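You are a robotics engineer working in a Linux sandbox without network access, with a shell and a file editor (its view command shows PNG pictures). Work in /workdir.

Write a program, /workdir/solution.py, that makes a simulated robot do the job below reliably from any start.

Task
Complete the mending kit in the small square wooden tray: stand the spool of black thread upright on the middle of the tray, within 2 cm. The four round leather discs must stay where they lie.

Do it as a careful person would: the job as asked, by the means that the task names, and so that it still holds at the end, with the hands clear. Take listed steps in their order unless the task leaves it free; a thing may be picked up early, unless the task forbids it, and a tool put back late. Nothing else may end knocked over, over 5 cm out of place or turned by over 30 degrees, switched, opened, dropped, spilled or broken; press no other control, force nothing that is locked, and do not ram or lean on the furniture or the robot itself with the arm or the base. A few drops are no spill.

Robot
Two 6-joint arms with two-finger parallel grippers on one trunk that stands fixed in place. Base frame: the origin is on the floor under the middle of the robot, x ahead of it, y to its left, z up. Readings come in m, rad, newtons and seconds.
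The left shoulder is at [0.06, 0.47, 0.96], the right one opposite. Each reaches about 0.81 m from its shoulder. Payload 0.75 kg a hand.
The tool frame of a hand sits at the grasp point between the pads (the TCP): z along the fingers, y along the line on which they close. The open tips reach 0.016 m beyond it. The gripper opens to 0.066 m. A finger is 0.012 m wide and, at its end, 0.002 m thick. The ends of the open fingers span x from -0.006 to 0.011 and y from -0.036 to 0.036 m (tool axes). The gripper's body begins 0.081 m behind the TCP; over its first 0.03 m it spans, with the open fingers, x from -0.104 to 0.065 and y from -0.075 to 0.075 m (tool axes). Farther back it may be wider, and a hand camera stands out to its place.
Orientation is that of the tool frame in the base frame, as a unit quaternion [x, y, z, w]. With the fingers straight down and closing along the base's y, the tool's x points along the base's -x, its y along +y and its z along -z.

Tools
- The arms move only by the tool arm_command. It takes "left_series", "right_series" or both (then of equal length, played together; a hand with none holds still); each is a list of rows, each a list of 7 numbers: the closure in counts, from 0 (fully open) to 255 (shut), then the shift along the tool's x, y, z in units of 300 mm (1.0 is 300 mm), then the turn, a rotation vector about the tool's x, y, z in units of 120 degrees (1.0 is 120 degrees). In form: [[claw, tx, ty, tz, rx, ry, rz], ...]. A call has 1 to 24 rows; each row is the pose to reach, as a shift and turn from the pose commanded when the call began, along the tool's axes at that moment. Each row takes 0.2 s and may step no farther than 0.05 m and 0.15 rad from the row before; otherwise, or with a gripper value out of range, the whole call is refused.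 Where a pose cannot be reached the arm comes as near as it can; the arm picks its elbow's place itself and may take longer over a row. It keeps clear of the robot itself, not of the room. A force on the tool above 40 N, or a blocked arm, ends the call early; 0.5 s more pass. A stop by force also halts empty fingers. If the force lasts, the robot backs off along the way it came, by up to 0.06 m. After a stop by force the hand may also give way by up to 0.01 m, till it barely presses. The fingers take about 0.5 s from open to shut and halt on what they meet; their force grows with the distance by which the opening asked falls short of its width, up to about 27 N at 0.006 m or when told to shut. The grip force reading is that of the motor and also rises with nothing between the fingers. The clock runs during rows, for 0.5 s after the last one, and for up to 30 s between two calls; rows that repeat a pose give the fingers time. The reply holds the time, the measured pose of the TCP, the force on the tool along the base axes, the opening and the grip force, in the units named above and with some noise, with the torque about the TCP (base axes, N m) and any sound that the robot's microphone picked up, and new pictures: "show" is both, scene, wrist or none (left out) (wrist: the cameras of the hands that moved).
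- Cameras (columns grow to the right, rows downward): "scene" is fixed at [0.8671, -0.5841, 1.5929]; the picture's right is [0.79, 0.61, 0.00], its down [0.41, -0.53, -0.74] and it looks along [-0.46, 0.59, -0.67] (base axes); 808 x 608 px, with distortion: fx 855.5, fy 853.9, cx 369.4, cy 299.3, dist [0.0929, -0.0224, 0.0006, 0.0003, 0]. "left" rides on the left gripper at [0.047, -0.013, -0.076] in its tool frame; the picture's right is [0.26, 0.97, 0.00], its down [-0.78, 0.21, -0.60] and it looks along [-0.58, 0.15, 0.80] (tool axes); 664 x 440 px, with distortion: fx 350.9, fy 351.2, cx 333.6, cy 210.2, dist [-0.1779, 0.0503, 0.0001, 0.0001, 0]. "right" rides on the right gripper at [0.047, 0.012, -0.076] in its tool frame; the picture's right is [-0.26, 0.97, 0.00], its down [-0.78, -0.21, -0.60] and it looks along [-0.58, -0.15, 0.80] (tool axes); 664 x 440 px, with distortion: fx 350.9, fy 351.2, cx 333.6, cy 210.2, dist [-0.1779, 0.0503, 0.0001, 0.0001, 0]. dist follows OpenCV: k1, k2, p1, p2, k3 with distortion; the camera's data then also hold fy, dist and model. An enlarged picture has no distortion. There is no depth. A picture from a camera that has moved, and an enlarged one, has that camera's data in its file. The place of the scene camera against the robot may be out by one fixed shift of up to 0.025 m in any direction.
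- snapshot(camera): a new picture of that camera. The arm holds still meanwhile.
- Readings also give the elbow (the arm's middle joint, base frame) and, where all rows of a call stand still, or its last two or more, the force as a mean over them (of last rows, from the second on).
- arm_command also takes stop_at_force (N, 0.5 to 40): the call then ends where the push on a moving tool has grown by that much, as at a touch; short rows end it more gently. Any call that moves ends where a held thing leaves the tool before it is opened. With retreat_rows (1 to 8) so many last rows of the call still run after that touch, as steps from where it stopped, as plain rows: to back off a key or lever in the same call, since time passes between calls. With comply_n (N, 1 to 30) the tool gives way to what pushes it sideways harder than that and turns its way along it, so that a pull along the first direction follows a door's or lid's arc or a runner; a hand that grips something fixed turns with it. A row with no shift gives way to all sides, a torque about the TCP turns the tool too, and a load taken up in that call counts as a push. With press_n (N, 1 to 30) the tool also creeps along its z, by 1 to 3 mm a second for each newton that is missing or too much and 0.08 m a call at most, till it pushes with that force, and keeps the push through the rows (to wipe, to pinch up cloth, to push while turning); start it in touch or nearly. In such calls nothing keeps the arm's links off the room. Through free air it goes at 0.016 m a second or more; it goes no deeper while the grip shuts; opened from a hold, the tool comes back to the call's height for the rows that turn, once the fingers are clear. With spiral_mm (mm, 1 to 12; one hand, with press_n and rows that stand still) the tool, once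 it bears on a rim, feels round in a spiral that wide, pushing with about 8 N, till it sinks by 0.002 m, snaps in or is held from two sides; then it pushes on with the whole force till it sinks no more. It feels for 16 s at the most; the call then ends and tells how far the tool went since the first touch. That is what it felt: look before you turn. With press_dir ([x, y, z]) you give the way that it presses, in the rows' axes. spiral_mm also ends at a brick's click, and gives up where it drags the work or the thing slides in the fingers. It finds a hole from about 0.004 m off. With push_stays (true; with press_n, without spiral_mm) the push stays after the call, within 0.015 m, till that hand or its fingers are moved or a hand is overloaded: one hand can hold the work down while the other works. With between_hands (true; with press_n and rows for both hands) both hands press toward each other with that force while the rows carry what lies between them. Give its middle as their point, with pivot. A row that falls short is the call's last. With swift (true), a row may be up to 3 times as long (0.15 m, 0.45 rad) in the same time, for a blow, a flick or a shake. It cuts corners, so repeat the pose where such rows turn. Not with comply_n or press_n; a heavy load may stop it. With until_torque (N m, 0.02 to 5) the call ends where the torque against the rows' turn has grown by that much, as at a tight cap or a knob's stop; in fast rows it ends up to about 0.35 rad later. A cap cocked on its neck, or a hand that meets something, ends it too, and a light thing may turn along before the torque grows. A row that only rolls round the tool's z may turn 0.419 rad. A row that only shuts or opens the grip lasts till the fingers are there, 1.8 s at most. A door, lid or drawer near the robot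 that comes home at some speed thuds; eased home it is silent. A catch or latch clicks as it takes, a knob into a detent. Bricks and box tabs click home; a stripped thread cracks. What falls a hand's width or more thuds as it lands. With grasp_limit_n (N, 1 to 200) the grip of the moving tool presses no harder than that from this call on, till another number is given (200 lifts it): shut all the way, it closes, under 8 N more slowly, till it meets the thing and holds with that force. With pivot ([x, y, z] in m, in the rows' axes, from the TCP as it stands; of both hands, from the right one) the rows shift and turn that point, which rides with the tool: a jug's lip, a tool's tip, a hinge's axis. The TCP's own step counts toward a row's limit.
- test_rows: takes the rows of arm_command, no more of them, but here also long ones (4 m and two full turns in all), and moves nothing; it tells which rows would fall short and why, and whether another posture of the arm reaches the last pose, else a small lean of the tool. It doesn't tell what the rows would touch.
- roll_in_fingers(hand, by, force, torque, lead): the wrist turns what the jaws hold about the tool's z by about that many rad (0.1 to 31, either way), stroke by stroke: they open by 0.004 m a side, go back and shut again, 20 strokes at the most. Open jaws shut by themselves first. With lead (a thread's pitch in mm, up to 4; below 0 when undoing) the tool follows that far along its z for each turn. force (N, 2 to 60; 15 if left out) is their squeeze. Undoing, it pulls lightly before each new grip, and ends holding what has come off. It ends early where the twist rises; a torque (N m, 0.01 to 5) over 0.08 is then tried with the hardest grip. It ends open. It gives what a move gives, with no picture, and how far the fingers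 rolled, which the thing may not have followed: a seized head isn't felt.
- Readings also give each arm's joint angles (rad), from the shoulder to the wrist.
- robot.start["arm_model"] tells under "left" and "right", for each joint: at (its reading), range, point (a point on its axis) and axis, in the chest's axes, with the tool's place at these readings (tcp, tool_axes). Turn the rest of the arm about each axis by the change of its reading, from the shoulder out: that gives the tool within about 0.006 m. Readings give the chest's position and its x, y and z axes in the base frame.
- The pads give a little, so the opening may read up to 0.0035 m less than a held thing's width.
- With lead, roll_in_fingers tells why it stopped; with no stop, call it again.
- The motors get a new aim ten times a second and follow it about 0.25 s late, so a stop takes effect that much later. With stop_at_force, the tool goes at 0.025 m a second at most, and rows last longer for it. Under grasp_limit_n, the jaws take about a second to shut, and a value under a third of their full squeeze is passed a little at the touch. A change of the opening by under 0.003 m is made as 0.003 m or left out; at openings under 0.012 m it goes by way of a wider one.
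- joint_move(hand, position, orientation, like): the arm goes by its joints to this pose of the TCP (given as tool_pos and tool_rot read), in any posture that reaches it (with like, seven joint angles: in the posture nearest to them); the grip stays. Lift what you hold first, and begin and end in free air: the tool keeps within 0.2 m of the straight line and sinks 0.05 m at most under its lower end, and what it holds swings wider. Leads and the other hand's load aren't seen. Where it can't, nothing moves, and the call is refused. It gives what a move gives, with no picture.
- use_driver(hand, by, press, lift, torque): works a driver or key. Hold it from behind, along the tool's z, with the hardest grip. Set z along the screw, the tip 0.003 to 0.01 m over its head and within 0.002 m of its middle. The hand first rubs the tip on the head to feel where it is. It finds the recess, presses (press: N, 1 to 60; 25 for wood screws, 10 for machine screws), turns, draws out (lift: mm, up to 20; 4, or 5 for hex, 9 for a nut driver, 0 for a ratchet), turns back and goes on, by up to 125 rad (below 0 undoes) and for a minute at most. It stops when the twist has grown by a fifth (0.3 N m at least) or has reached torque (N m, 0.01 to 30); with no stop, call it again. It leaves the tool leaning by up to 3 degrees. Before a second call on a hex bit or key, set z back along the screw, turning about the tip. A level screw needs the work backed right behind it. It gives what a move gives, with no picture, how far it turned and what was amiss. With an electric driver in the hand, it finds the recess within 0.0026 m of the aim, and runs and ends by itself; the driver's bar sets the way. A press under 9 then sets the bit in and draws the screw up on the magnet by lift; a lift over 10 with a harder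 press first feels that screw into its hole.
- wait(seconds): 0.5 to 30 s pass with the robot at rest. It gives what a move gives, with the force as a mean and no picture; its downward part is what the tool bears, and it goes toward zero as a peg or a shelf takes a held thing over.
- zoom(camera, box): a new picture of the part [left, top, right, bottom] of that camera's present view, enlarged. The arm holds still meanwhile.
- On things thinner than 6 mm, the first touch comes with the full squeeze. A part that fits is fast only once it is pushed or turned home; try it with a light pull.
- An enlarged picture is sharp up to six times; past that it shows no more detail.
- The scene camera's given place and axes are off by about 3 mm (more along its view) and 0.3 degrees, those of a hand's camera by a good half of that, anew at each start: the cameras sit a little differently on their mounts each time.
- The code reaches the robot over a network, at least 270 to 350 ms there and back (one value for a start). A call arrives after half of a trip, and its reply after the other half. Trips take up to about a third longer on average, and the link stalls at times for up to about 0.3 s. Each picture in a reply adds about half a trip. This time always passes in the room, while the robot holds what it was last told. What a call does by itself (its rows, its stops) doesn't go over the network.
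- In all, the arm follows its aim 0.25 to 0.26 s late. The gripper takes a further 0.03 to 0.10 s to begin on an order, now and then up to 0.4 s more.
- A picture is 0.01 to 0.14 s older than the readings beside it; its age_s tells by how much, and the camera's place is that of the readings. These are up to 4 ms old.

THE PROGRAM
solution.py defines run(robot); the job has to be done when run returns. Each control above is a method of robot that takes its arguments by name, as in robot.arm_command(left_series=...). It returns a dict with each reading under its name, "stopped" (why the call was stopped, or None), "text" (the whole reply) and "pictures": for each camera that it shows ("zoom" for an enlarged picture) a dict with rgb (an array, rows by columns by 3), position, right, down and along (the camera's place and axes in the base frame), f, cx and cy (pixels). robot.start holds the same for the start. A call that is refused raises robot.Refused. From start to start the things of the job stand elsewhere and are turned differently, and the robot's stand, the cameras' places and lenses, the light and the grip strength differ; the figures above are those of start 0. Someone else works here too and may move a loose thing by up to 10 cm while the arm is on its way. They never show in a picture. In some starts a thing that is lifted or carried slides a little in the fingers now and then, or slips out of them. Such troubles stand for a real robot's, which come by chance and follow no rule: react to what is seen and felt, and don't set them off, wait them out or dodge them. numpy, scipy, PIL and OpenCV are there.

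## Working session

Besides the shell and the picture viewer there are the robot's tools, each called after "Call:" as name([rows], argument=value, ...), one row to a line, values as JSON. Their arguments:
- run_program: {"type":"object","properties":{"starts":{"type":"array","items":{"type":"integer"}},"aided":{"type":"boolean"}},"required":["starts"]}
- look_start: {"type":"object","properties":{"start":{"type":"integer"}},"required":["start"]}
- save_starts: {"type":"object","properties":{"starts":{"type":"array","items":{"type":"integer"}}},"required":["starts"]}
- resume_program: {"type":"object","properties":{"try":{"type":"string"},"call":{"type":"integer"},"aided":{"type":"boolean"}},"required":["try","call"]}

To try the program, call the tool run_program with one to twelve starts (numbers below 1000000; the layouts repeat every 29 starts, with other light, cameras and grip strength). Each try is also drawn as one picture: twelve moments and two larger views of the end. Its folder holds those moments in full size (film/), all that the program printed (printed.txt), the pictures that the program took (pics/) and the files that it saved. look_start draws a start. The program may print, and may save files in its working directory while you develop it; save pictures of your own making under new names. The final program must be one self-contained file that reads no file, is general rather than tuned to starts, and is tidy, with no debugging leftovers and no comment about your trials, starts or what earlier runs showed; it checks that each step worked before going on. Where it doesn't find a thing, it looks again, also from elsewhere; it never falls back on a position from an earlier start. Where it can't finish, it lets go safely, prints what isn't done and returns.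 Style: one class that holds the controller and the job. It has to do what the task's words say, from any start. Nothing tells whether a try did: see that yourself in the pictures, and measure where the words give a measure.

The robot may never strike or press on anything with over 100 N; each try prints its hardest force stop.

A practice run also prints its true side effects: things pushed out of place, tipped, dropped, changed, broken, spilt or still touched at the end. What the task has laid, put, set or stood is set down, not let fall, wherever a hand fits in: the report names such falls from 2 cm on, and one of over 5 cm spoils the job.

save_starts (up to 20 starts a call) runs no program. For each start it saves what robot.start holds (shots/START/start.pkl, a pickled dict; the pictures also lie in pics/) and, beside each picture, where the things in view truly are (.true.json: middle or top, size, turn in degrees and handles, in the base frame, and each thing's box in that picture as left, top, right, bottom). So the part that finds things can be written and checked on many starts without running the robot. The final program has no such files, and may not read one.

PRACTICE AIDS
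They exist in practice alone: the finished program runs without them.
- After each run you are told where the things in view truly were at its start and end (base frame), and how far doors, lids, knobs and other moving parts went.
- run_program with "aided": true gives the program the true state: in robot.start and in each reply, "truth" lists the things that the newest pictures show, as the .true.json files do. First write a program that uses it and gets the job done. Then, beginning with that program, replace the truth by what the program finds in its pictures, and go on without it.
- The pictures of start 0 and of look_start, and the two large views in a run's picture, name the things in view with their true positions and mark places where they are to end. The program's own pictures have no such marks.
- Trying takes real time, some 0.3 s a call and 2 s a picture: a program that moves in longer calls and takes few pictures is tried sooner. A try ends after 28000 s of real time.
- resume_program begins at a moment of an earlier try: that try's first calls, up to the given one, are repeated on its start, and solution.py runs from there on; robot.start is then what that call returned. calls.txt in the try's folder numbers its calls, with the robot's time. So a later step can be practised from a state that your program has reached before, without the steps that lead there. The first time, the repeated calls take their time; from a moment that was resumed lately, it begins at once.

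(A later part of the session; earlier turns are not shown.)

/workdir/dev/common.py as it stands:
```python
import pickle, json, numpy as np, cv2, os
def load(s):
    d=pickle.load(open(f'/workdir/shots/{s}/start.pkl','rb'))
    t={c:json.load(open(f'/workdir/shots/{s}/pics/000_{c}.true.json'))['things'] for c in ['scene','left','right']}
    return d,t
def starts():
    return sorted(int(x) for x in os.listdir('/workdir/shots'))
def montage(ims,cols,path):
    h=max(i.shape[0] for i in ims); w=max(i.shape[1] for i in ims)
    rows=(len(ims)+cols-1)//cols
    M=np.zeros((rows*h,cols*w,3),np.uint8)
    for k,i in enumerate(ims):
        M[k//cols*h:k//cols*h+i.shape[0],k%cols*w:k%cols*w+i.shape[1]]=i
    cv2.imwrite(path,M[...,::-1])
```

View /workdir/dev/m0.png

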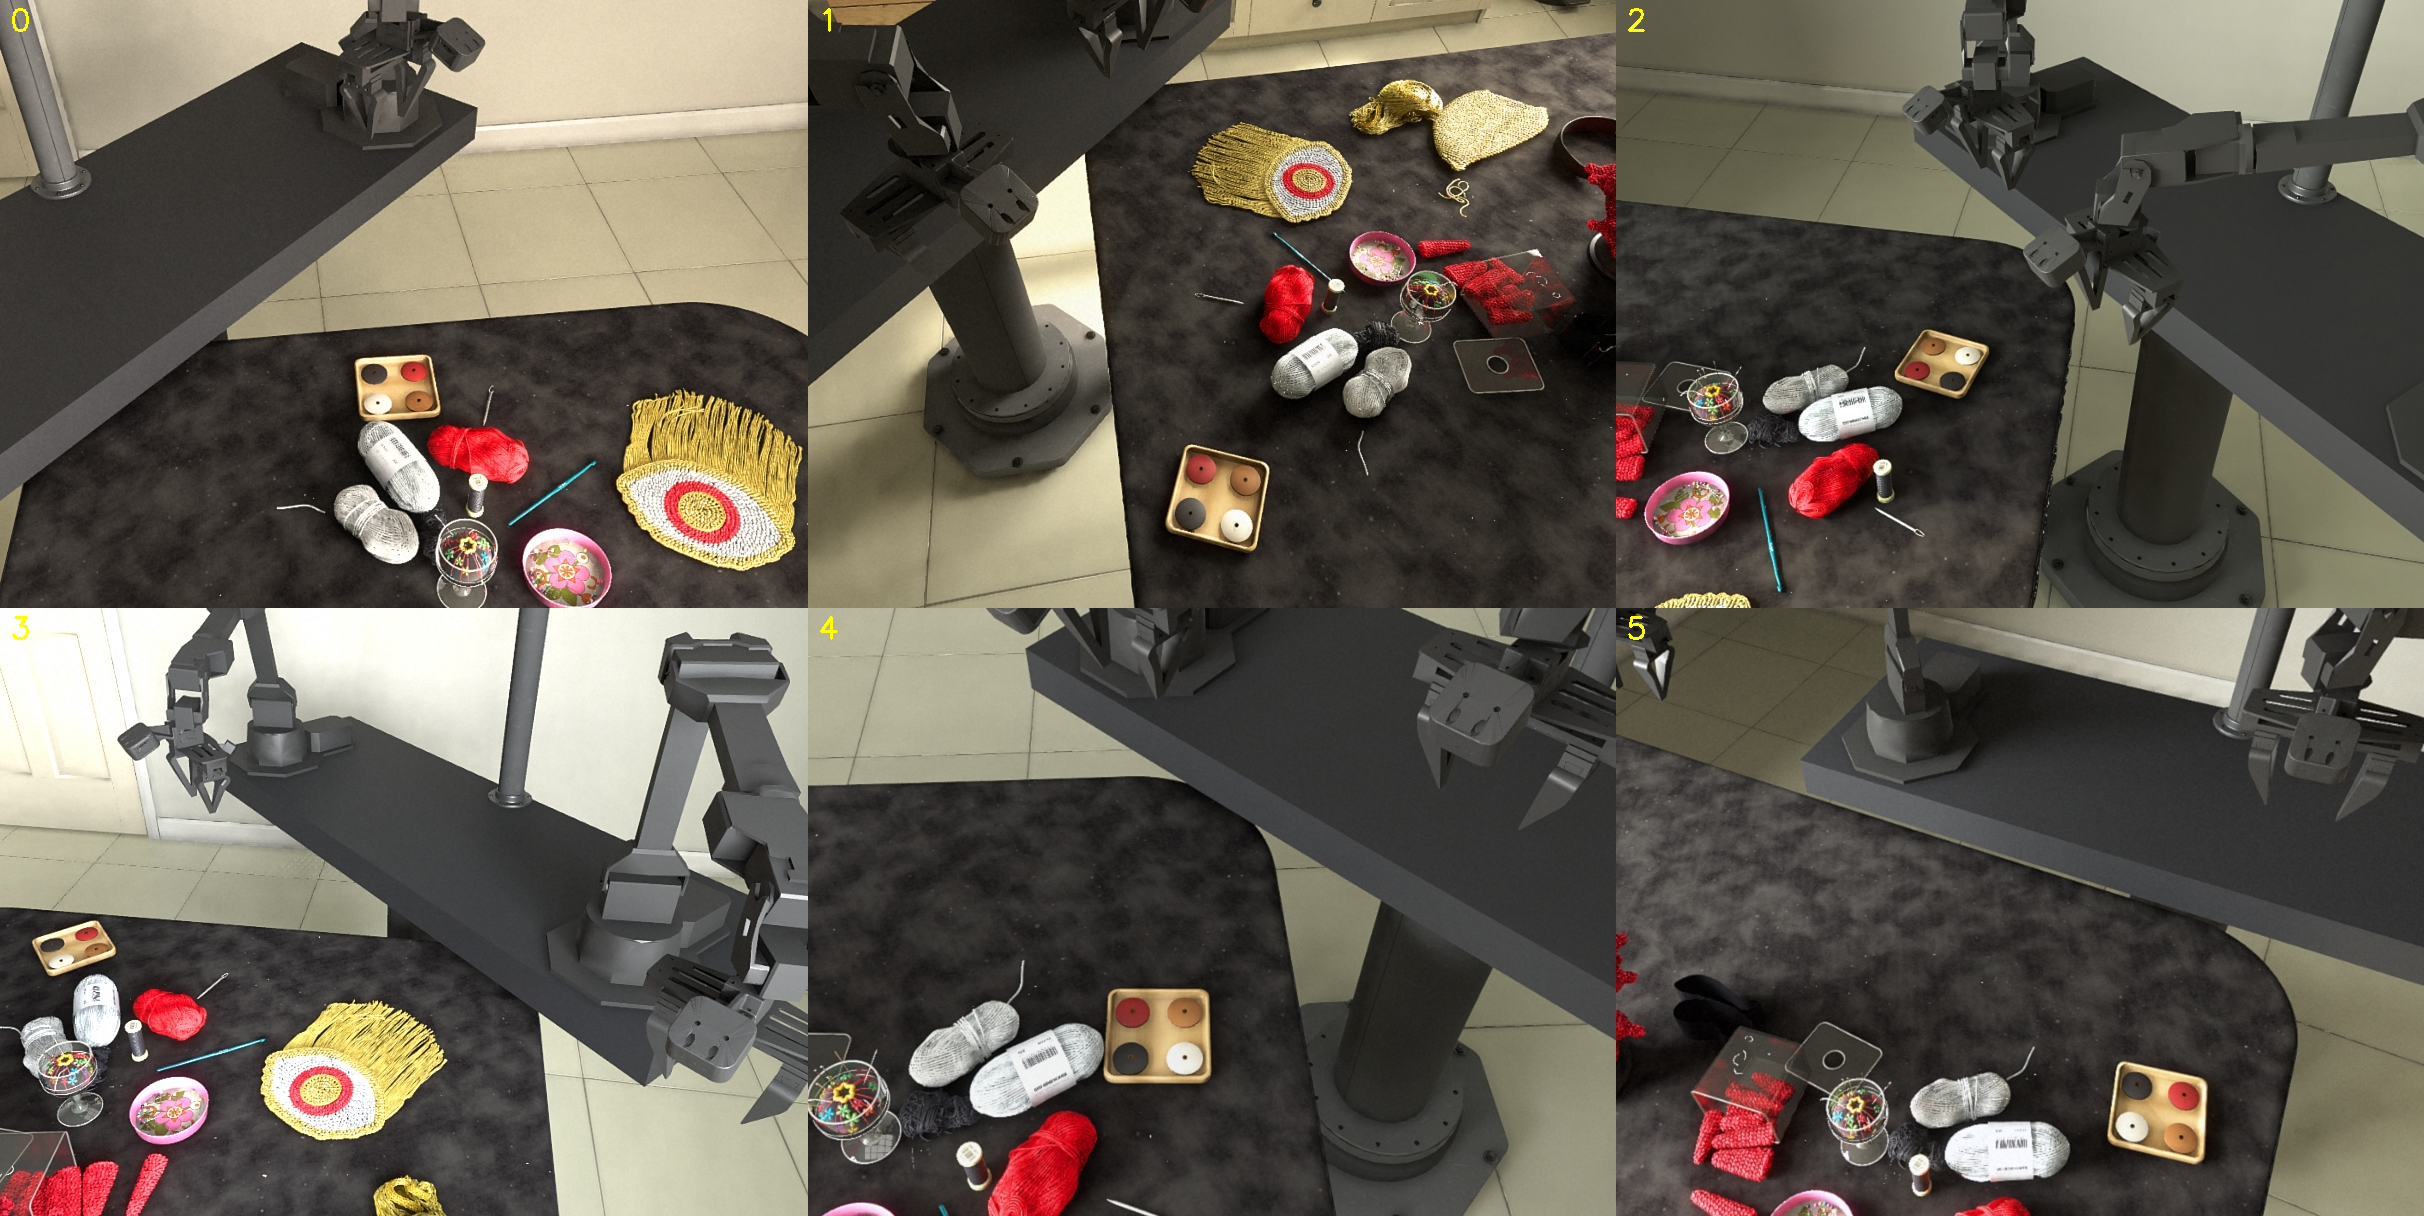

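View /workdir/dev/m6.png

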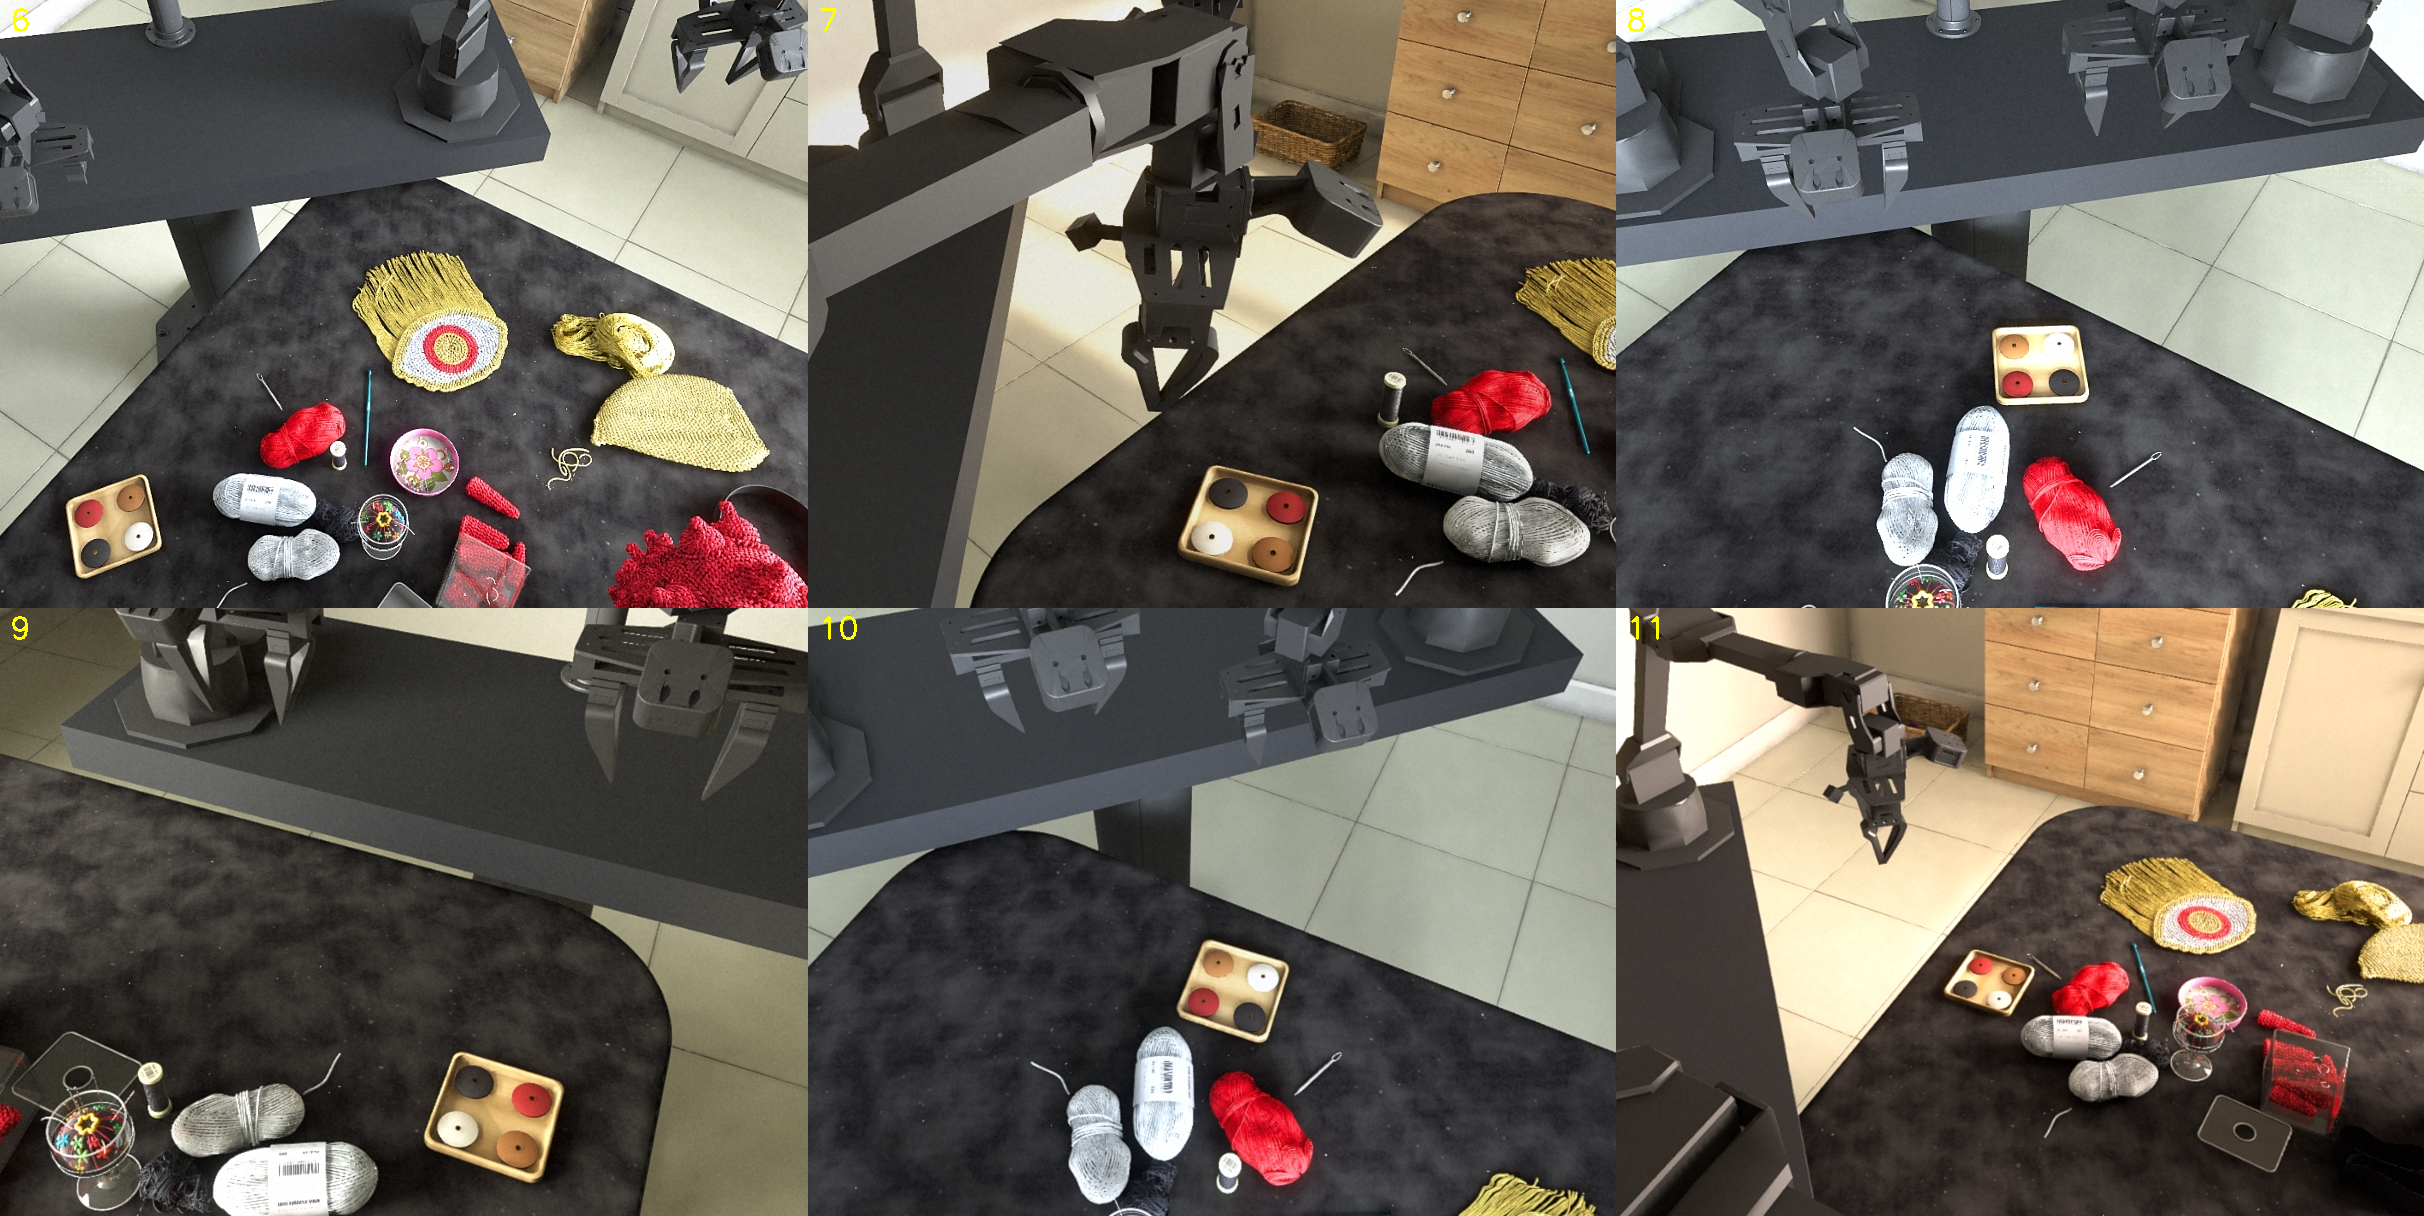

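```bash
cd /workdir/dev; python3 -c "
from common import *
ims=[]
for s in starts():
    d,t=load(s); im=d['pictures']['scene']['rgb']
    b=[x for x in t['scene'] if x['name']=='thread spool'][0]['box']
    cx,cy=(b[0]+b[2])//2,(b[1]+b[3])//2
    P=cv2.copyMakeBorder(im,60,60,60,60,0)
    c=cv2.resize(P[cy+60-45:cy+60+45,cx+60-35:cx+60+35],None,fx=2.4,fy=2.4,interpolation=cv2.INTER_CUBIC)
    cv2.putText(c,str(s),(3,16),0,.6,(255,255,0),2); ims.append(c)
montage(ims,10,'sp.png')
ims=[]
for s in [12,18,25,14,24,35]:
    d,t=load(s); im=cv2.resize(d['pictures']['scene']['rgb'],None,fx=.6,fy=.6,interpolation=cv2.INTER_AREA)
    cv2.putText(im,str(s),(10,30),0,1,(255,255,0),2); ims.append(im)
montage(ims,3,'m.png')
for s in [1,6,11]:
    d,t=load(s)
    seen=set()
    for x in t['scene']+t['left']+t['right']:
        if x['name'] in seen: continue
        seen.add(x['name']); 
        if s==6: print({k:v for k,v in x.items() if k!='box'})
"
```

```text
{'name': 'thread spool', 'centre': [0.64, 0.153, 0.778], 'size': [0.02, 0.02, 0.056], 'yaw': 153.0, 'tilt': 0, 'foot_top_z': [0.75, 0.806]}
{'name': 'wooden tray', 'top': [0.662, -0.149, 0.754], 'size': [0.092, 0.092], 'yaw': 9.0}
{'name': 'fringe trim', 'centre': [0.54, 0.6, 0.764], 'corners': [[0.543, 0.67, 0.756], [0.494, 0.525, 0.756], [0.532, 0.514, 0.755], [0.597, 0.622, 0.751]], 'top_z': 0.792}
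{'name': 'wool needle', 'centre': [0.513, 0.074, 0.751], 'size': [0.072, 0.005, 0.003], 'yaw': -157.0, 'tilt': 0, 'foot_top_z': [0.75, 0.753]}
{'name': 'leather disc', 'centre': [0.631, -0.126, 0.756], 'size': [0.036, 0.036, 0.004], 'yaw': 9.0, 'tilt': 0, 'foot_top_z': [0.754, 0.758]}
```

View /workdir/dev/sp.png

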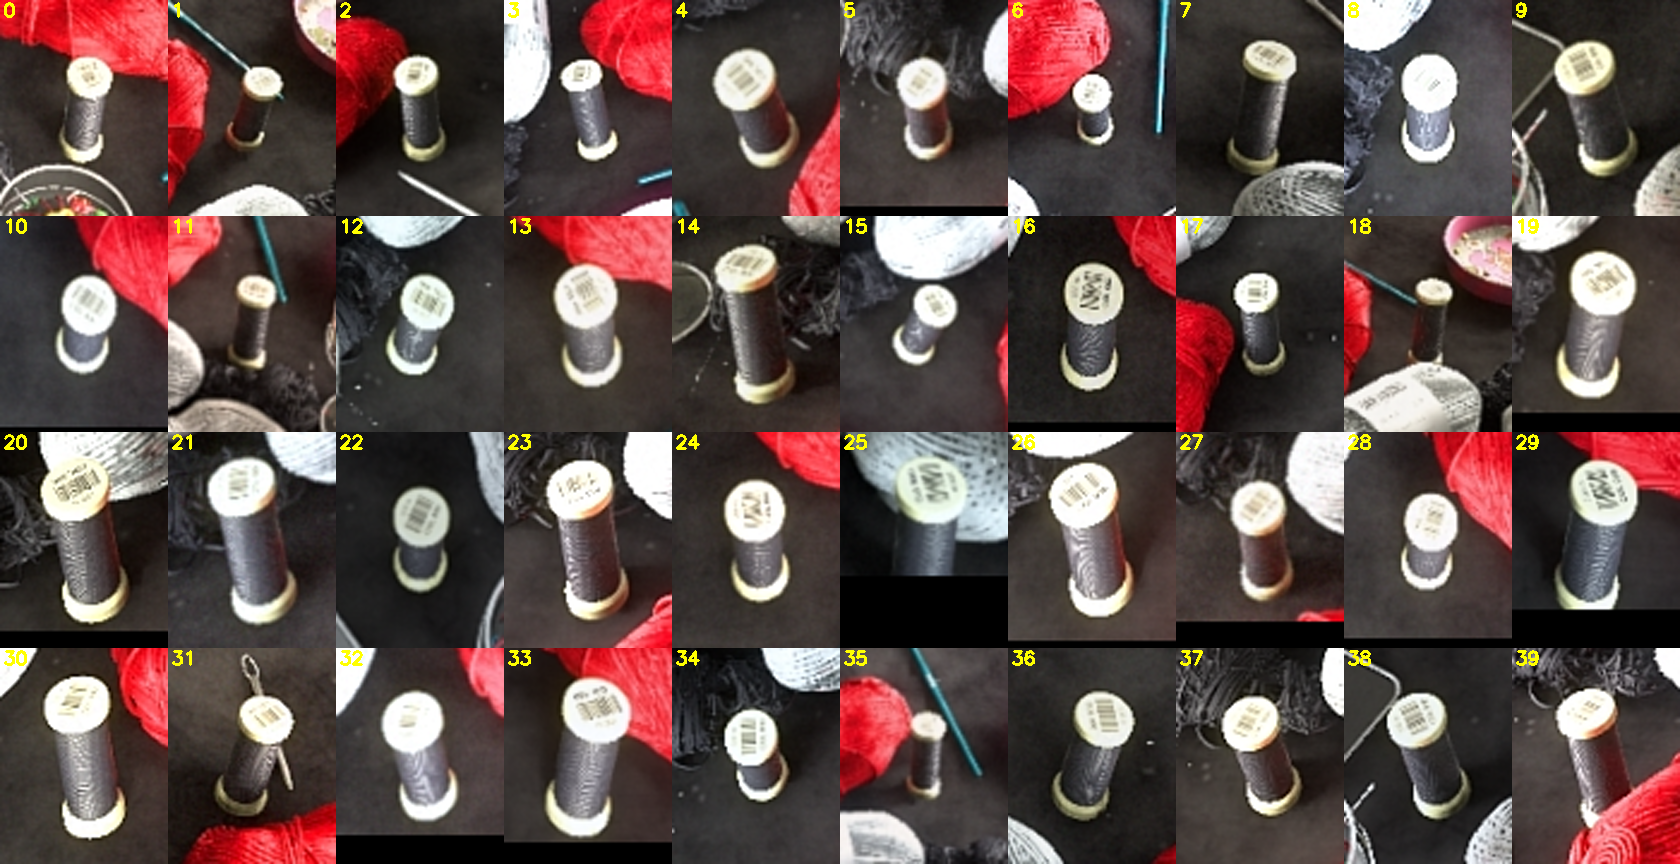

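View /workdir/dev/m.png

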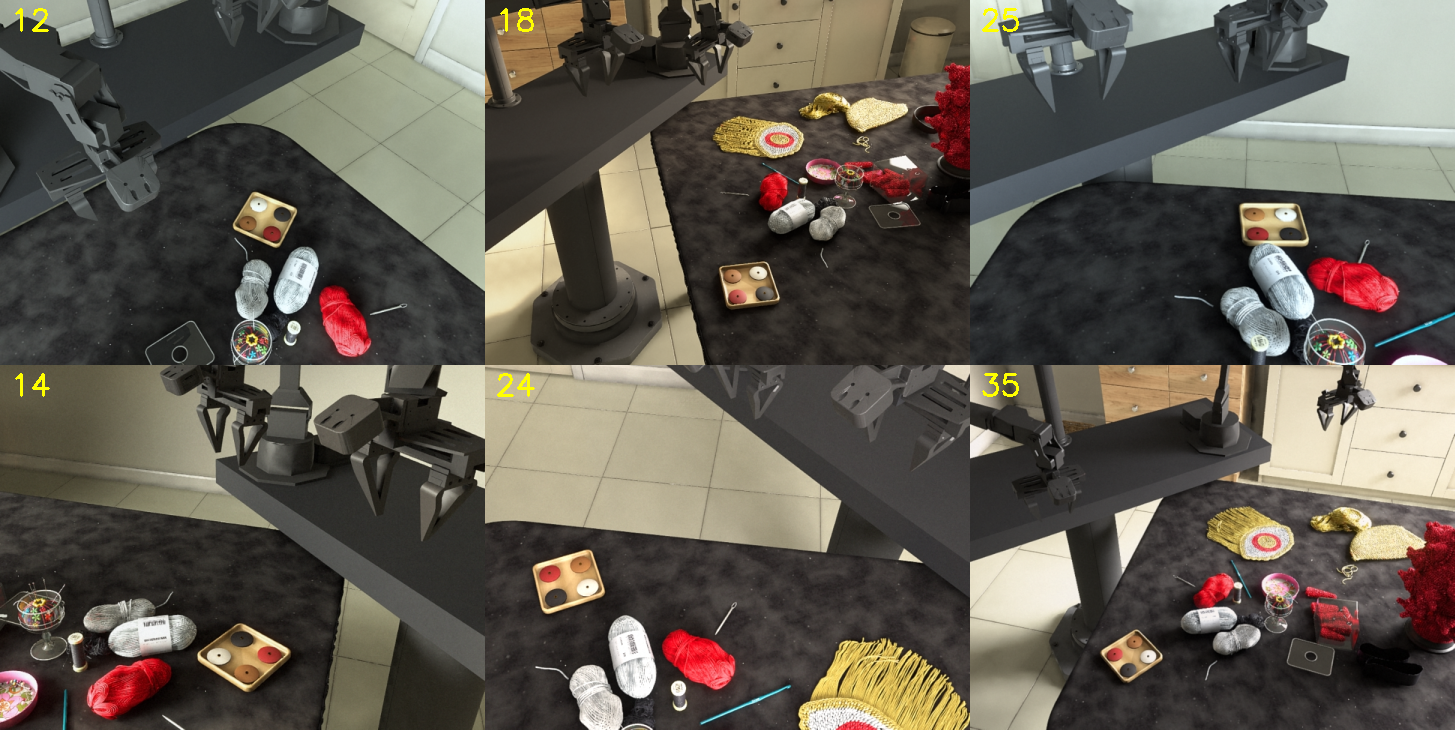

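```bash
cd /workdir/dev; python3 -c "
from common import *
seen={}
for s in starts():
    d,t=load(s)
    for x in t['scene']+t['left']+t['right']:
        if x['name'] not in seen:
            seen[x['name']]=1; print(s,{k:v for k,v in x.items() if k!='box'})
print()
for s in range(29):
    d,t=load(s)
    T=t['scene']+t['left']+t['right']
    if s+29<40: d2,t2=load(s+29); T+=t2['scene']+t2['left']+t2['right']
    sp=np.array([x for x in T if x['name']=='thread spool'][0]['centre'][:2])
    tr=np.array([x.get('top',x.get('centre')) for x in T if x['name']=='wooden tray'][0][:2])
    g=[np.array(x['centre'][:2]) for x in T if x['name'] in('stem glass','pincushion') and 'centre' in x]
    L=np.array([.06,.47]);R=np.array([.06,-.47])
    print(s,sp,tr,'L %.3f %.3f R %.3f %.3f'%(np.linalg.norm(sp-L),np.linalg.norm(tr-L),np.linalg.norm(sp-R),np.linalg.norm(tr-R)), g and (g[0]-sp).round(3))
"
```

```text
0 {'name': 'thread spool', 'centre': [0.605, -0.057, 0.778], 'size': [0.02, 0.02, 0.056], 'yaw': 150.0, 'tilt': 0, 'foot_top_z': [0.75, 0.806]}
0 {'name': 'wooden tray', 'top': [0.422, 0.036, 0.754], 'size': [0.092, 0.092], 'yaw': -137.0}
0 {'name': 'leather disc', 'centre': [0.424, 0.074, 0.756], 'size': [0.036, 0.036, 0.004], 'yaw': -137.0, 'tilt': 0, 'foot_top_z': [0.754, 0.758]}
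0 {'name': 'wool needle', 'centre': [0.533, 0.088, 0.751], 'size': [0.072, 0.005, 0.003], 'yaw': 113.0, 'tilt': 0, 'foot_top_z': [0.75, 0.753]}
0 {'name': 'banded yarn skein', 'centre': [0.507, -0.075, 0.774], 'corners': [[0.567, -0.077, 0.772], [0.455, -0.044, 0.777], [0.448, -0.074, 0.775], [0.564, -0.107, 0.773]], 'top_z': 0.801}
0 {'name': 'yarn skein', 'centre': [0.574, 0.005, 0.77], 'corners': [[0.612, 0.038, 0.776], [0.513, -0.002, 0.764], [0.524, -0.03, 0.764], [0.624, -0.007, 0.775]], 'top_z': 0.795}
1 {'name': 'fringed eye patch', 'centre': [0.437, 0.336, 0.752], 'corners': [[0.322, 0.398, 0.752], [0.334, 0.251, 0.752], [0.535, 0.261, 0.752], [0.517, 0.439, 0.752]], 'top_z': 0.752, 'own_corners': [[0.393, 0.217, 0.752], [0.568, 0.32, 0.752], [0.495, 0.446, 0.752], [0.306, 0.363, 0.752]], 'lies_open': 1.0}
1 {'name': 'crochet hook', 'centre': [0.58, 0.206, 0.752], 'size': [0.148, 0.006, 0.004], 'yaw': 166.0, 'tilt': 0, 'foot_top_z': [0.75, 0.754]}
2 {'name': 'yarn end', 'centre': [0.551, -0.144, 0.751], 'corners': [[0.577, -0.132, 0.751], [0.529, -0.162, 0.751], [0.529, -0.162, 0.751], [0.577, -0.132, 0.751]], 'top_z': 0.751}
2 {'name': 'part-used yarn skein', 'centre': [0.642, -0.116, 0.769], 'corners': [[0.685, -0.101, 0.767], [0.595, -0.093, 0.77], [0.597, -0.134, 0.774], [0.692, -0.135, 0.774]], 'top_z': 0.79}
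2 {'name': 'yarn tangle', 'centre': [0.706, -0.086, 0.762], 'corners': [[0.729, -0.086, 0.764], [0.689, -0.055, 0.761], [0.675, -0.07, 0.761], [0.725, -0.107, 0.764]], 'top_z': 0.774}
3 {'name': 'fringe trim', 'centre': [0.54, 0.6, 0.764], 'corners': [[0.543, 0.67, 0.756], [0.494, 0.525, 0.756], [0.532, 0.514, 0.755], [0.597, 0.622, 0.751]], 'top_z': 0.792}
3 {'name': 'crochet hood', 'centre': [0.673, 0.624, 0.756], 'corners': [[0.647, 0.725, 0.754], [0.608, 0.586, 0.759], [0.684, 0.512, 0.76], [0.751, 0.708, 0.758]], 'top_z': 0.766, 'own_corners': [[0.684, 0.512, 0.76], [0.755, 0.68, 0.758], [0.67, 0.728, 0.752], [0.605, 0.629, 0.758]], 'lies_open': 1.0}
4 {'name': 'sewing needle', 'centre': [0.695, -0.22, 0.842], 'size': [0.029, 0.008, 0.029], 'yaw': 175.0, 'tilt': 0, 'foot_top_z': [0.827, 0.856]}
4 {'name': 'steel pin', 'centre': [0.721, -0.235, 0.845], 'size': [0.004, 0.012, 0.034], 'yaw': 175.0, 'tilt': 0, 'foot_top_z': [0.828, 0.863]}
4 {'name': 'thread end', 'centre': [0.731, -0.222, 0.835], 'corners': [[0.713, -0.196, 0.828], [0.712, -0.202, 0.83], [0.754, -0.244, 0.83], [0.754, -0.244, 0.83]], 'top_z': 0.84}
5 {'name': 'satin band', 'centre': [0.572, -0.471, 0.77], 'corners': [[0.586, -0.523, 0.75], [0.573, -0.418, 0.75], [0.561, -0.415, 0.789], [0.564, -0.519, 0.75]], 'top_z': 0.789, 'own_corners': [[0.561, -0.415, 0.789], [0.557, -0.508, 0.789], [0.587, -0.517, 0.75], [0.58, -0.429, 0.789]], 'lies_open': 0.26}
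8 {'name': 'pincushion', 'centre': [0.685, -0.186, 0.816], 'size': [0.05, 0.047, 0.04], 'yaw': 175.0, 'tilt': 0, 'foot_top_z': [0.796, 0.836]}
12 {'name': 'clear lid', 'centre': [0.578, -0.304, 0.752], 'size': [0.096, 0.08, 0.004], 'yaw': 85.0, 'tilt': 180, 'foot_top_z': [0.75, 0.755]}
12 {'name': 'clear box', 'centre': [0.655, -0.35, 0.79], 'size': [0.091, 0.075, 0.089], 'yaw': 96.0, 'tilt': 92, 'foot_top_z': [0.75, 0.829]}
12 {'name': 'stem glass', 'centre': [0.653, -0.216, 0.795], 'size': [0.062, 0.062, 0.09], 'yaw': -90.0, 'tilt': 0, 'foot_top_z': [0.75, 0.839]}
12 {'name': 'crochet spike', 'centre': [0.643, -0.341, 0.763], 'corners': [[0.654, -0.323, 0.767], [0.64, -0.319, 0.764], [0.635, -0.37, 0.76], [0.641, -0.372, 0.764]], 'top_z': 0.77}
15 {'name': 'count key', 'centre': [0.515, -1.043, 0.775], 'handles': [[0.515, -1.043, 0.776]], 'moves': 'slides', 'axis': [0.0, 0.0, -1.0], 'now': -0.0, 'shut_open': [0.0, 0.002]}
15 {'name': 'masked display head', 'centre': [0.716, -0.562, 0.91], 'size': [0.213, 0.237, 0.32], 'yaw': -90.0, 'tilt': 0, 'foot_top_z': [0.75, 1.07]}
18 {'name': 'pin dish', 'centre': [0.667, 0.267, 0.759], 'size': [0.093, 0.092, 0.018], 'yaw': -95.0, 'tilt': 0, 'foot_top_z': [0.75, 0.768]}

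0 [ 0.605 -0.057] [0.422 0.036] L 0.758 0.565 R 0.684 0.622 [ 0.045 -0.093]
1 [0.646 0.152] [ 0.67  -0.166] L 0.667 0.881 R 0.855 0.682 []
2 [0.634 0.082] [ 0.456 -0.067] L 0.693 0.667 R 0.796 0.565 []
3 [0.658 0.146] [ 0.647 -0.145] L 0.680 0.850 R 0.859 0.671 []
4 [ 0.68  -0.114] [ 0.466 -0.094] L 0.852 0.695 R 0.715 0.553 []
5 [ 0.67  -0.134] [0.48  0.073] L 0.858 0.578 R 0.696 0.686 [-0.017 -0.082]
6 [0.64  0.153] [ 0.662 -0.149] L 0.661 0.863 R 0.851 0.682 []
7 [0.577 0.112] [ 0.419 -0.016] L 0.629 0.604 R 0.778 0.579 []
8 [ 0.64  -0.112] [ 0.42  -0.014] L 0.822 0.603 R 0.682 0.581 [ 0.045 -0.074]
9 [ 0.576 -0.216] [0.469 0.069] L 0.858 0.573 R 0.575 0.677 []
10 [ 0.677 -0.114] [ 0.483 -0.032] L 0.850 0.656 R 0.712 0.609 []
11 [ 0.643 -0.117] [0.478 0.041] L 0.827 0.599 R 0.682 0.660 []
12 [ 0.672 -0.14 ] [ 0.463 -0.011] L 0.864 0.628 R 0.695 0.611 [-0.019 -0.076]
13 [0.645 0.148] [ 0.638 -0.089] L 0.668 0.804 R 0.851 0.692 []
14 [ 0.653 -0.123] [ 0.432 -0.023] L 0.839 0.618 R 0.687 0.582 []
15 [ 0.675 -0.12 ] [0.467 0.079] L 0.852 0.564 R 0.708 0.683 []
16 [ 0.641 -0.092] [0.441 0.002] L 0.808 0.603 R 0.693 0.607 [ 0.044 -0.094]
17 [0.614 0.129] [0.411 0.005] L 0.651 0.583 R 0.816 0.591 []
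18 [0.658 0.146] [ 0.684 -0.171] L 0.680 0.895 R 0.859 0.692 [0.094 0.044]
19 [ 0.675 -0.136] [0.496 0.032] L 0.863 0.618 R 0.700 0.665 [-0.022 -0.08 ]
20 [ 0.629 -0.107] [0.494 0.02 ] L 0.810 0.625 R 0.675 0.655 []
21 [ 0.68  -0.144] [ 0.509 -0.016] L 0.873 0.662 R 0.700 0.639 []
22 [ 0.58  -0.217] [0.478 0.038] L 0.862 0.601 R 0.578 0.658 [0.073 0.001]
23 [ 0.674 -0.215] [ 0.484 -0.008] L 0.920 0.639 R 0.665 0.627 []
24 [0.658 0.146] [ 0.684 -0.15 ] L 0.680 0.880 R 0.859 0.701 []
25 [ 0.653 -0.195] [0.469 0.026] L 0.891 0.604 R 0.654 0.643 []
26 [ 0.676 -0.127] [ 0.476 -0.043] L 0.858 0.660 R 0.705 0.596 []
27 [ 0.671 -0.112] [0.475 0.092] L 0.844 0.561 R 0.708 0.699 []
28 [ 0.675 -0.116] [ 0.452 -0.091] L 0.849 0.684 R 0.710 0.545 []
```

```bash
cd /workdir/dev; cat > kin.py <<'E'
import numpy as np
from scipy.spatial.transform import Rotation as Rot
def fk(m,q,chest=np.array([0,0,.96])):
    R=np.eye(3); t=np.zeros(3); pts=[]
    for i in range(7):
        a=np.array(m['axis'][i]); p=np.array(m['point'][i])
        pts.append(R@p+t+chest)
        if np.linalg.norm(a)<.5: continue
        Ri=Rot.from_rotvec(a/np.linalg.norm(a)*(q[i]-m['at'][i])).as_matrix()
        t=R@(p-Ri@p)+t; R=R@Ri
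    return R@np.array(m['tcp'])+t+chest, R@np.array(m['tool_axes']).T, np.array(pts)
E
python3 -c "
from common import *; from kin import *
np.set_printoptions(precision=4,suppress=True)
d,t=load(0)
for h in ['left','right']:
    m=d['arm_model'][h]
    print(fk(m,d[h+'_joint angles'])[:2], d[h+'_tool_pos'], Rot.from_quat(d[h+'_tool_rot']).as_matrix())
    p,R,pts=fk(m,np.zeros(7)); print(p,R,pts,sep='\n')
    for e in [0.035,.1,.2,.3,.4,.5,.6,.8]:
        p,R,pts=fk(m,[0,0,0,e,0,0,0]); print(e,np.linalg.norm(pts[5]-pts[1]))
# scene cam offset
for s in range(0,40,4):
    d,t=load(s); c=d['pictures']['scene']
    x=[x for x in t['scene'] if x['name']=='thread spool'][0]
    P=np.array(x['centre'])-c['position']; v=np.array([P@c['right'],P@c['down'],P@c['along']])
    uv=cv2.projectPoints(v[None],np.zeros(3),np.zeros(3),np.array([[c['f'],0,c['cx']],[0,c['fy'],c['cy']],[0,0,1]]),c['dist'])[0].ravel()
    b=x['box']; print(s,uv-np.array([b[0]+b[2],b[1]+b[3]])/2, v[2], c['dist'], d['pictures']['left']['f'],d['pictures']['left']['dist'],d['pictures']['left']['rgb'].shape)
for s in range(0,12):
    d,t=load(s)
    for h in ['left','right']:
        c=d['pictures'][h]; R=Rot.from_quat(d[h+'_tool_rot']).as_matrix()
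        print(s,h,R.T@(c['position']-d[h+'_tool_pos']),R.T@c['along'],R.T@c['right'],c['f'],c['cx'],c['cy'])
"
```

```text
(array([0.3153, 0.1612, 1.0696]), array([[-1.    , -0.0006, -0.0085],
       [-0.0007,  0.9999,  0.0111],
       [ 0.0085,  0.0111, -0.9999]])) [0.3157, 0.1611, 1.0699] [[-1.      0.     -0.008 ]
 [-0.      1.      0.01  ]
 [ 0.008   0.01   -0.9999]]
[0.1195 0.4701 1.7598]
[[ 1.      0.0009 -0.0007]
 [-0.0009  1.      0.0001]
 [ 0.0007 -0.0001  1.    ]]
[[0.06   0.47   0.912 ]
 [0.06   0.47   0.96  ]
 [0.06   0.47   0.96  ]
 [0.1196 0.4699 1.26  ]
 [0.1196 0.47   1.4599]
 [0.1195 0.47   1.5599]
 [0.1195 0.4701 1.6647]]
0.035 0.6038307713099406
0.1 0.6050981594164889
0.2 0.6057999391441284
0.3 0.604987675836672
0.4 0.6026634003002955
0.5 0.5988329236641653
0.6 0.5935058229018961
0.8 0.5784187336511539
(array([ 0.322 , -0.723 ,  1.0547]), array([[-0.9997,  0.0011, -0.0254],
       [ 0.0005,  0.9997,  0.0254],
       [ 0.0254,  0.0254, -0.9993]])) [0.3219, -0.7232, 1.0543] [[-0.9997  0.0003 -0.026 ]
 [-0.0003  0.9997  0.024 ]
 [ 0.026   0.024  -0.9994]]
[ 0.1196 -0.47    1.7597]
[[ 1.     -0.0009 -0.0007]
 [ 0.001   1.     -0.    ]
 [ 0.0007  0.      1.    ]]
[[ 0.06   -0.47    0.9119]
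 [ 0.06   -0.47    0.96  ]
 [ 0.06   -0.47    0.96  ]
 [ 0.1196 -0.47    1.26  ]
 [ 0.1196 -0.47    1.46  ]
 [ 0.1196 -0.47    1.56  ]
 [ 0.1196 -0.47    1.6647]]
0.035 0.6038826804104838
0.1 0.6051452433423611
0.2 0.6058395080387514
0.3 0.6050196351730547
0.4 0.6026876745945429
0.5 0.5988494566977314
0.6 0.593514577897276
0.8 0.5784119006053813
0 [-3.7065 -0.5729] 0.9736605399999999 [ 0.0929 -0.0224  0.0006  0.0003  0.    ] 350.9 [-0.1779  0.0503  0.0001  0.0001  0.    ] (440, 664, 3)
4 [-6.7015 -4.4203] 0.74458583 [ 0.0929 -0.0224  0.0006  0.0003  0.    ] 350.9 [-0.1779  0.0503  0.0001  0.0001  0.    ] (440, 664, 3)
8 [-3.3536 -2.6883] 0.67934008 [ 0.0929 -0.0224  0.0006  0.0003  0.    ] 350.9 [-0.1779  0.0503  0.0001  0.0001  0.    ] (440, 664, 3)
12 [ 1.835  -2.9991] 0.70101378 [ 0.0929 -0.0224  0.0006  0.0003  0.    ] 350.9 [-0.1779  0.0503  0.0001  0.0001  0.    ] (440, 664, 3)
16 [ -0.5428 -10.3194] 0.65955969 [ 0.0929 -0.0224  0.0006  0.0003  0.    ] 350.9 [-0.1779  0.0503  0.0001  0.0001  0.    ] (440, 664, 3)
20 [  6.7576 -24.1295] 0.6500744199999999 [ 0.0929 -0.0224  0.0006  0.0003  0.    ] 350.9 [-0.1779  0.0503  0.0001  0.0001  0.    ] (440, 664, 3)
24 [-0.8214 -1.6613] 0.73115786 [ 0.0929 -0.0224  0.0006  0.0003  0.    ] 350.9 [-0.1779  0.0503  0.0001  0.0001  0.    ] (440, 664, 3)
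28 [  3.563  -15.6709] 0.70153066 [ 0.0929 -0.0224  0.0006  0.0003  0.    ] 350.9 [-0.1779  0.0503  0.0001  0.0001  0.    ] (440, 664, 3)
32 [ -5.2911 -16.3401] 0.7058091700000001 [ 0.0929 -0.0224  0.0006  0.0003  0.    ] 350.9 [-0.1779  0.0503  0.0001  0.0001  0.    ] (440, 664, 3)
36 [ 0.3308 -4.0278] 0.751434 [ 0.0929 -0.0224  0.0006  0.0003  0.    ] 350.9 [-0.1779  0.0503  0.0001  0.0001  0.    ] (440, 664, 3)
0 left [ 0.0476 -0.0128 -0.0751] [-0.5768  0.1521  0.8026] [0.2555 0.9669 0.0005] 350.9 333.6 210.2
0 right [ 0.0468  0.0132 -0.0757] [-0.5758 -0.1528  0.8032] [-0.2566  0.9665  0.    ] 350.9 333.6 210.2
1 left [ 0.0476 -0.0131 -0.0752] [-0.5765  0.1524  0.8027] [0.2562 0.9666 0.0004] 350.9 333.6 210.2
1 right [ 0.0472  0.013  -0.0757] [-0.576  -0.1524  0.8031] [-0.2559  0.9667 -0.    ] 350.9 333.6 210.2
2 left [ 0.0482 -0.0129 -0.0747] [-0.576   0.1548  0.8026] [ 0.2552  0.967  -0.0031] 350.9 333.6 210.2
2 right [ 0.0468  0.0129 -0.0757] [-0.5764 -0.1531  0.8027] [-0.2563  0.9665  0.0002] 350.9 333.6 210.2
3 left [ 0.048  -0.0122 -0.0746] [-0.5762  0.1537  0.8028] [0.2582 0.9661 0.0004] 350.9 333.6 210.2
3 right [ 0.0463  0.0131 -0.0758] [-0.5757 -0.1521  0.8035] [-0.2547  0.967   0.0006] 350.9 333.6 210.2
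4 left [ 0.0473 -0.0125 -0.0751] [-0.5762  0.1527  0.8029] [ 0.2553  0.9668 -0.0005] 350.9 333.6 210.2
4 right [ 0.0476  0.0121 -0.0758] [-0.5759 -0.1522  0.8032] [-0.2556  0.9667 -0.0003] 350.9 333.6 210.2
5 left [ 0.0475 -0.0121 -0.0748] [-0.5765  0.153   0.8026] [ 0.2547  0.967  -0.0015] 350.9 333.6 210.2
5 right [ 0.0464  0.0126 -0.0755] [-0.5751 -0.1518  0.8038] [-0.258   0.9661 -0.0022] 350.9 333.6 210.2
6 left [ 0.0477 -0.0122 -0.0747] [-0.5763  0.1525  0.8028] [0.2562 0.9666 0.0004] 350.9 333.6 210.2
6 right [ 0.0464  0.0128 -0.0757] [-0.5762 -0.1533  0.8028] [-0.2562  0.9665  0.0005] 350.9 333.6 210.2
7 left [ 0.0468 -0.0129 -0.0747] [-0.5755  0.1521  0.8035] [ 0.2546  0.967  -0.0005] 350.9 333.6 210.2
7 right [ 0.0477  0.0127 -0.0755] [-0.5767 -0.1527  0.8025] [-0.257   0.9665 -0.0009] 350.9 333.6 210.2
8 left [ 0.0474 -0.0131 -0.0747] [-0.5767  0.1531  0.8025] [ 0.256   0.9667 -0.0004] 350.9 333.6 210.2
8 right [ 0.0475  0.0132 -0.0756] [-0.5774 -0.1526  0.8021] [-0.2572  0.9664 -0.0013] 350.9 333.6 210.2
9 left [ 0.0467 -0.0119 -0.0749] [-0.5748  0.1523  0.804 ] [0.2569 0.9665 0.0005] 350.9 333.6 210.2
9 right [ 0.0469  0.0116 -0.0755] [-0.5765 -0.1531  0.8026] [-0.256   0.9666  0.0004] 350.9 333.6 210.2
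10 left [ 0.047  -0.012  -0.0748] [-0.5753  0.1529  0.8035] [ 0.2565  0.9666 -0.0003] 350.9 333.6 210.2
10 right [ 0.0466  0.0122 -0.0754] [-0.5767 -0.1519  0.8027] [-0.2552  0.9669 -0.0004] 350.9 333.6 210.2
11 left [ 0.0462 -0.0129 -0.0749] [-0.5754  0.1534  0.8033] [ 0.2574  0.9664 -0.0002] 350.9 333.6 210.2
11 right [ 0.0475  0.012  -0.0757] [-0.5756 -0.1525  0.8034] [-0.2553  0.9668  0.0004] 350.9 333.6 210.2
```

```bash
cd /workdir/dev; cat > explib.py <<'E'
import numpy as np, pickle, cv2
from scipy.spatial.transform import Rotation as Rot
np.set_printoptions(precision=4,suppress=True)
SH={'left':np.array([.06,.47,.96]),'right':np.array([.06,-.47,.96])}
def ori(yaw,lean):
    c,s=np.cos(lean),np.sin(lean)
    R=np.array([[-c,0,s],[0,1,0],[-s,0,-c]])
    return Rot.from_euler('z',yaw).as_matrix()@R
class X:
    def __init__(s,robot):
        s.r=robot; s.last=robot.start; s.log=[('start',robot.start)]
        s.cmd={h:s.pose(h) for h in SH}; s.claw={h:0 for h in SH}
    def pose(s,h): return np.array(s.last[h+'_tool_pos']),Rot.from_quat(s.last[h+'_tool_rot']).as_matrix()
    def call(s,name,tag='',**k):
        r=getattr(s.r,name)(**k); s.log.append((tag or name,r))
        if 'left_tool_pos' in r: s.last=r
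        if r.get('stopped'): print('STOP',tag,r['stopped'])
        return r
    def go(s,h,p,R,claw=None,step=.03,show='none',tag='go',hold=0,**k):
        if claw is not None: s.claw[h]=claw
        while True:
            p0,R0=s.cmd[h]
            d=R0.T@(p-p0); w=Rot.from_matrix(R0.T@R).as_rotvec()
            n=max(1,int(np.ceil(max(np.linalg.norm(d)/step,np.linalg.norm(w)/.1))))
            m=min(n,24-hold)
            rows=[[s.claw[h],*(d*i/n/.3),*(w*i/n/np.radians(120))] for i in range(1,m+1)]
            rows+=[rows[-1]]*hold
            r=s.call('arm_command',tag,**{h+'_series':[[float(v) for v in q] for q in rows]},show=show if m==n else 'none',**k)
            s.cmd[h]=(p0+R0@d*m/n,R0@Rot.from_rotvec(w*m/n).as_matrix())
            if m==n or r.get('stopped'): break
        pm,Rm=s.pose(h)
        print(tag,h,'cmd',p,'err mm',(pm-p)*1000,'rot deg',np.degrees(Rot.from_matrix(Rm@R.T).as_rotvec()),'F',r[h+'_force'],'w',r[h+'_grip_width'],r[h+'_grasp_force'],'q',r[h+'_joint angles'],'t',r['clock'])
        return r
    def truth(s,name):
        for tag,r in s.log[::-1]:
            t=r.get('truth')
            if t is None: continue
            if isinstance(t,dict): t=t.get('things',t)
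            for x in t:
                if x['name']==name: return np.array(x.get('centre',x.get('top')))
    def save(s): pickle.dump(s.log,open('log.pkl','wb'))
E
cat explib.py > ../solution.py; cat >> ../solution.py <<'E'
def run(robot):
    x=X(robot)
    print(robot.start.keys(), type(robot.start['truth']))
    try:
        sp=x.truth('thread spool'); tr=x.truth('wooden tray'); h='right'
        def az(p): d=p-SH[h]; return np.arctan2(d[1],d[0])
        a=az(tr); u=np.array([np.cos(a),np.sin(a),0])
        x.go(h,np.array([.36,-.3,1.05]),ori(.5,0))
        for back,up,lean in [(.12,.2,0),(.1,.14,15),(.08,.1,30),(.05,.06,35),(0,.06,35),(0,.06,40)]:
            x.go(h,tr-u*back+[0,0,up],ori(a,np.radians(lean)),show='both',tag='tray')
        print(x.last['text'])
        a=az(sp); u=np.array([np.cos(a),np.sin(a),0])
        x.go(h,tr+[0,0,.2],ori(a,np.radians(30)))
        for back,up,lean in [(.2,.2,0),(.14,.16,15),(.1,.12,30),(.06,.08,35),(.03,.06,35)]:
            x.go(h,sp-u*back+[0,0,up],ori(a,np.radians(lean)),show='both',tag='spool')
        r=x.call('zoom',camera='right',box=[232,120,432,300]); print(r.keys(), {k:v for k,v in r['pictures']['zoom'].items() if k!='rgb'}, r['pictures']['zoom']['rgb'].shape)
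        print(x.call('test_rows',right_series=[[0,0,0,.3,0,0,0]])['text'])
    finally: x.save()
E
```

```text
(no output)
```

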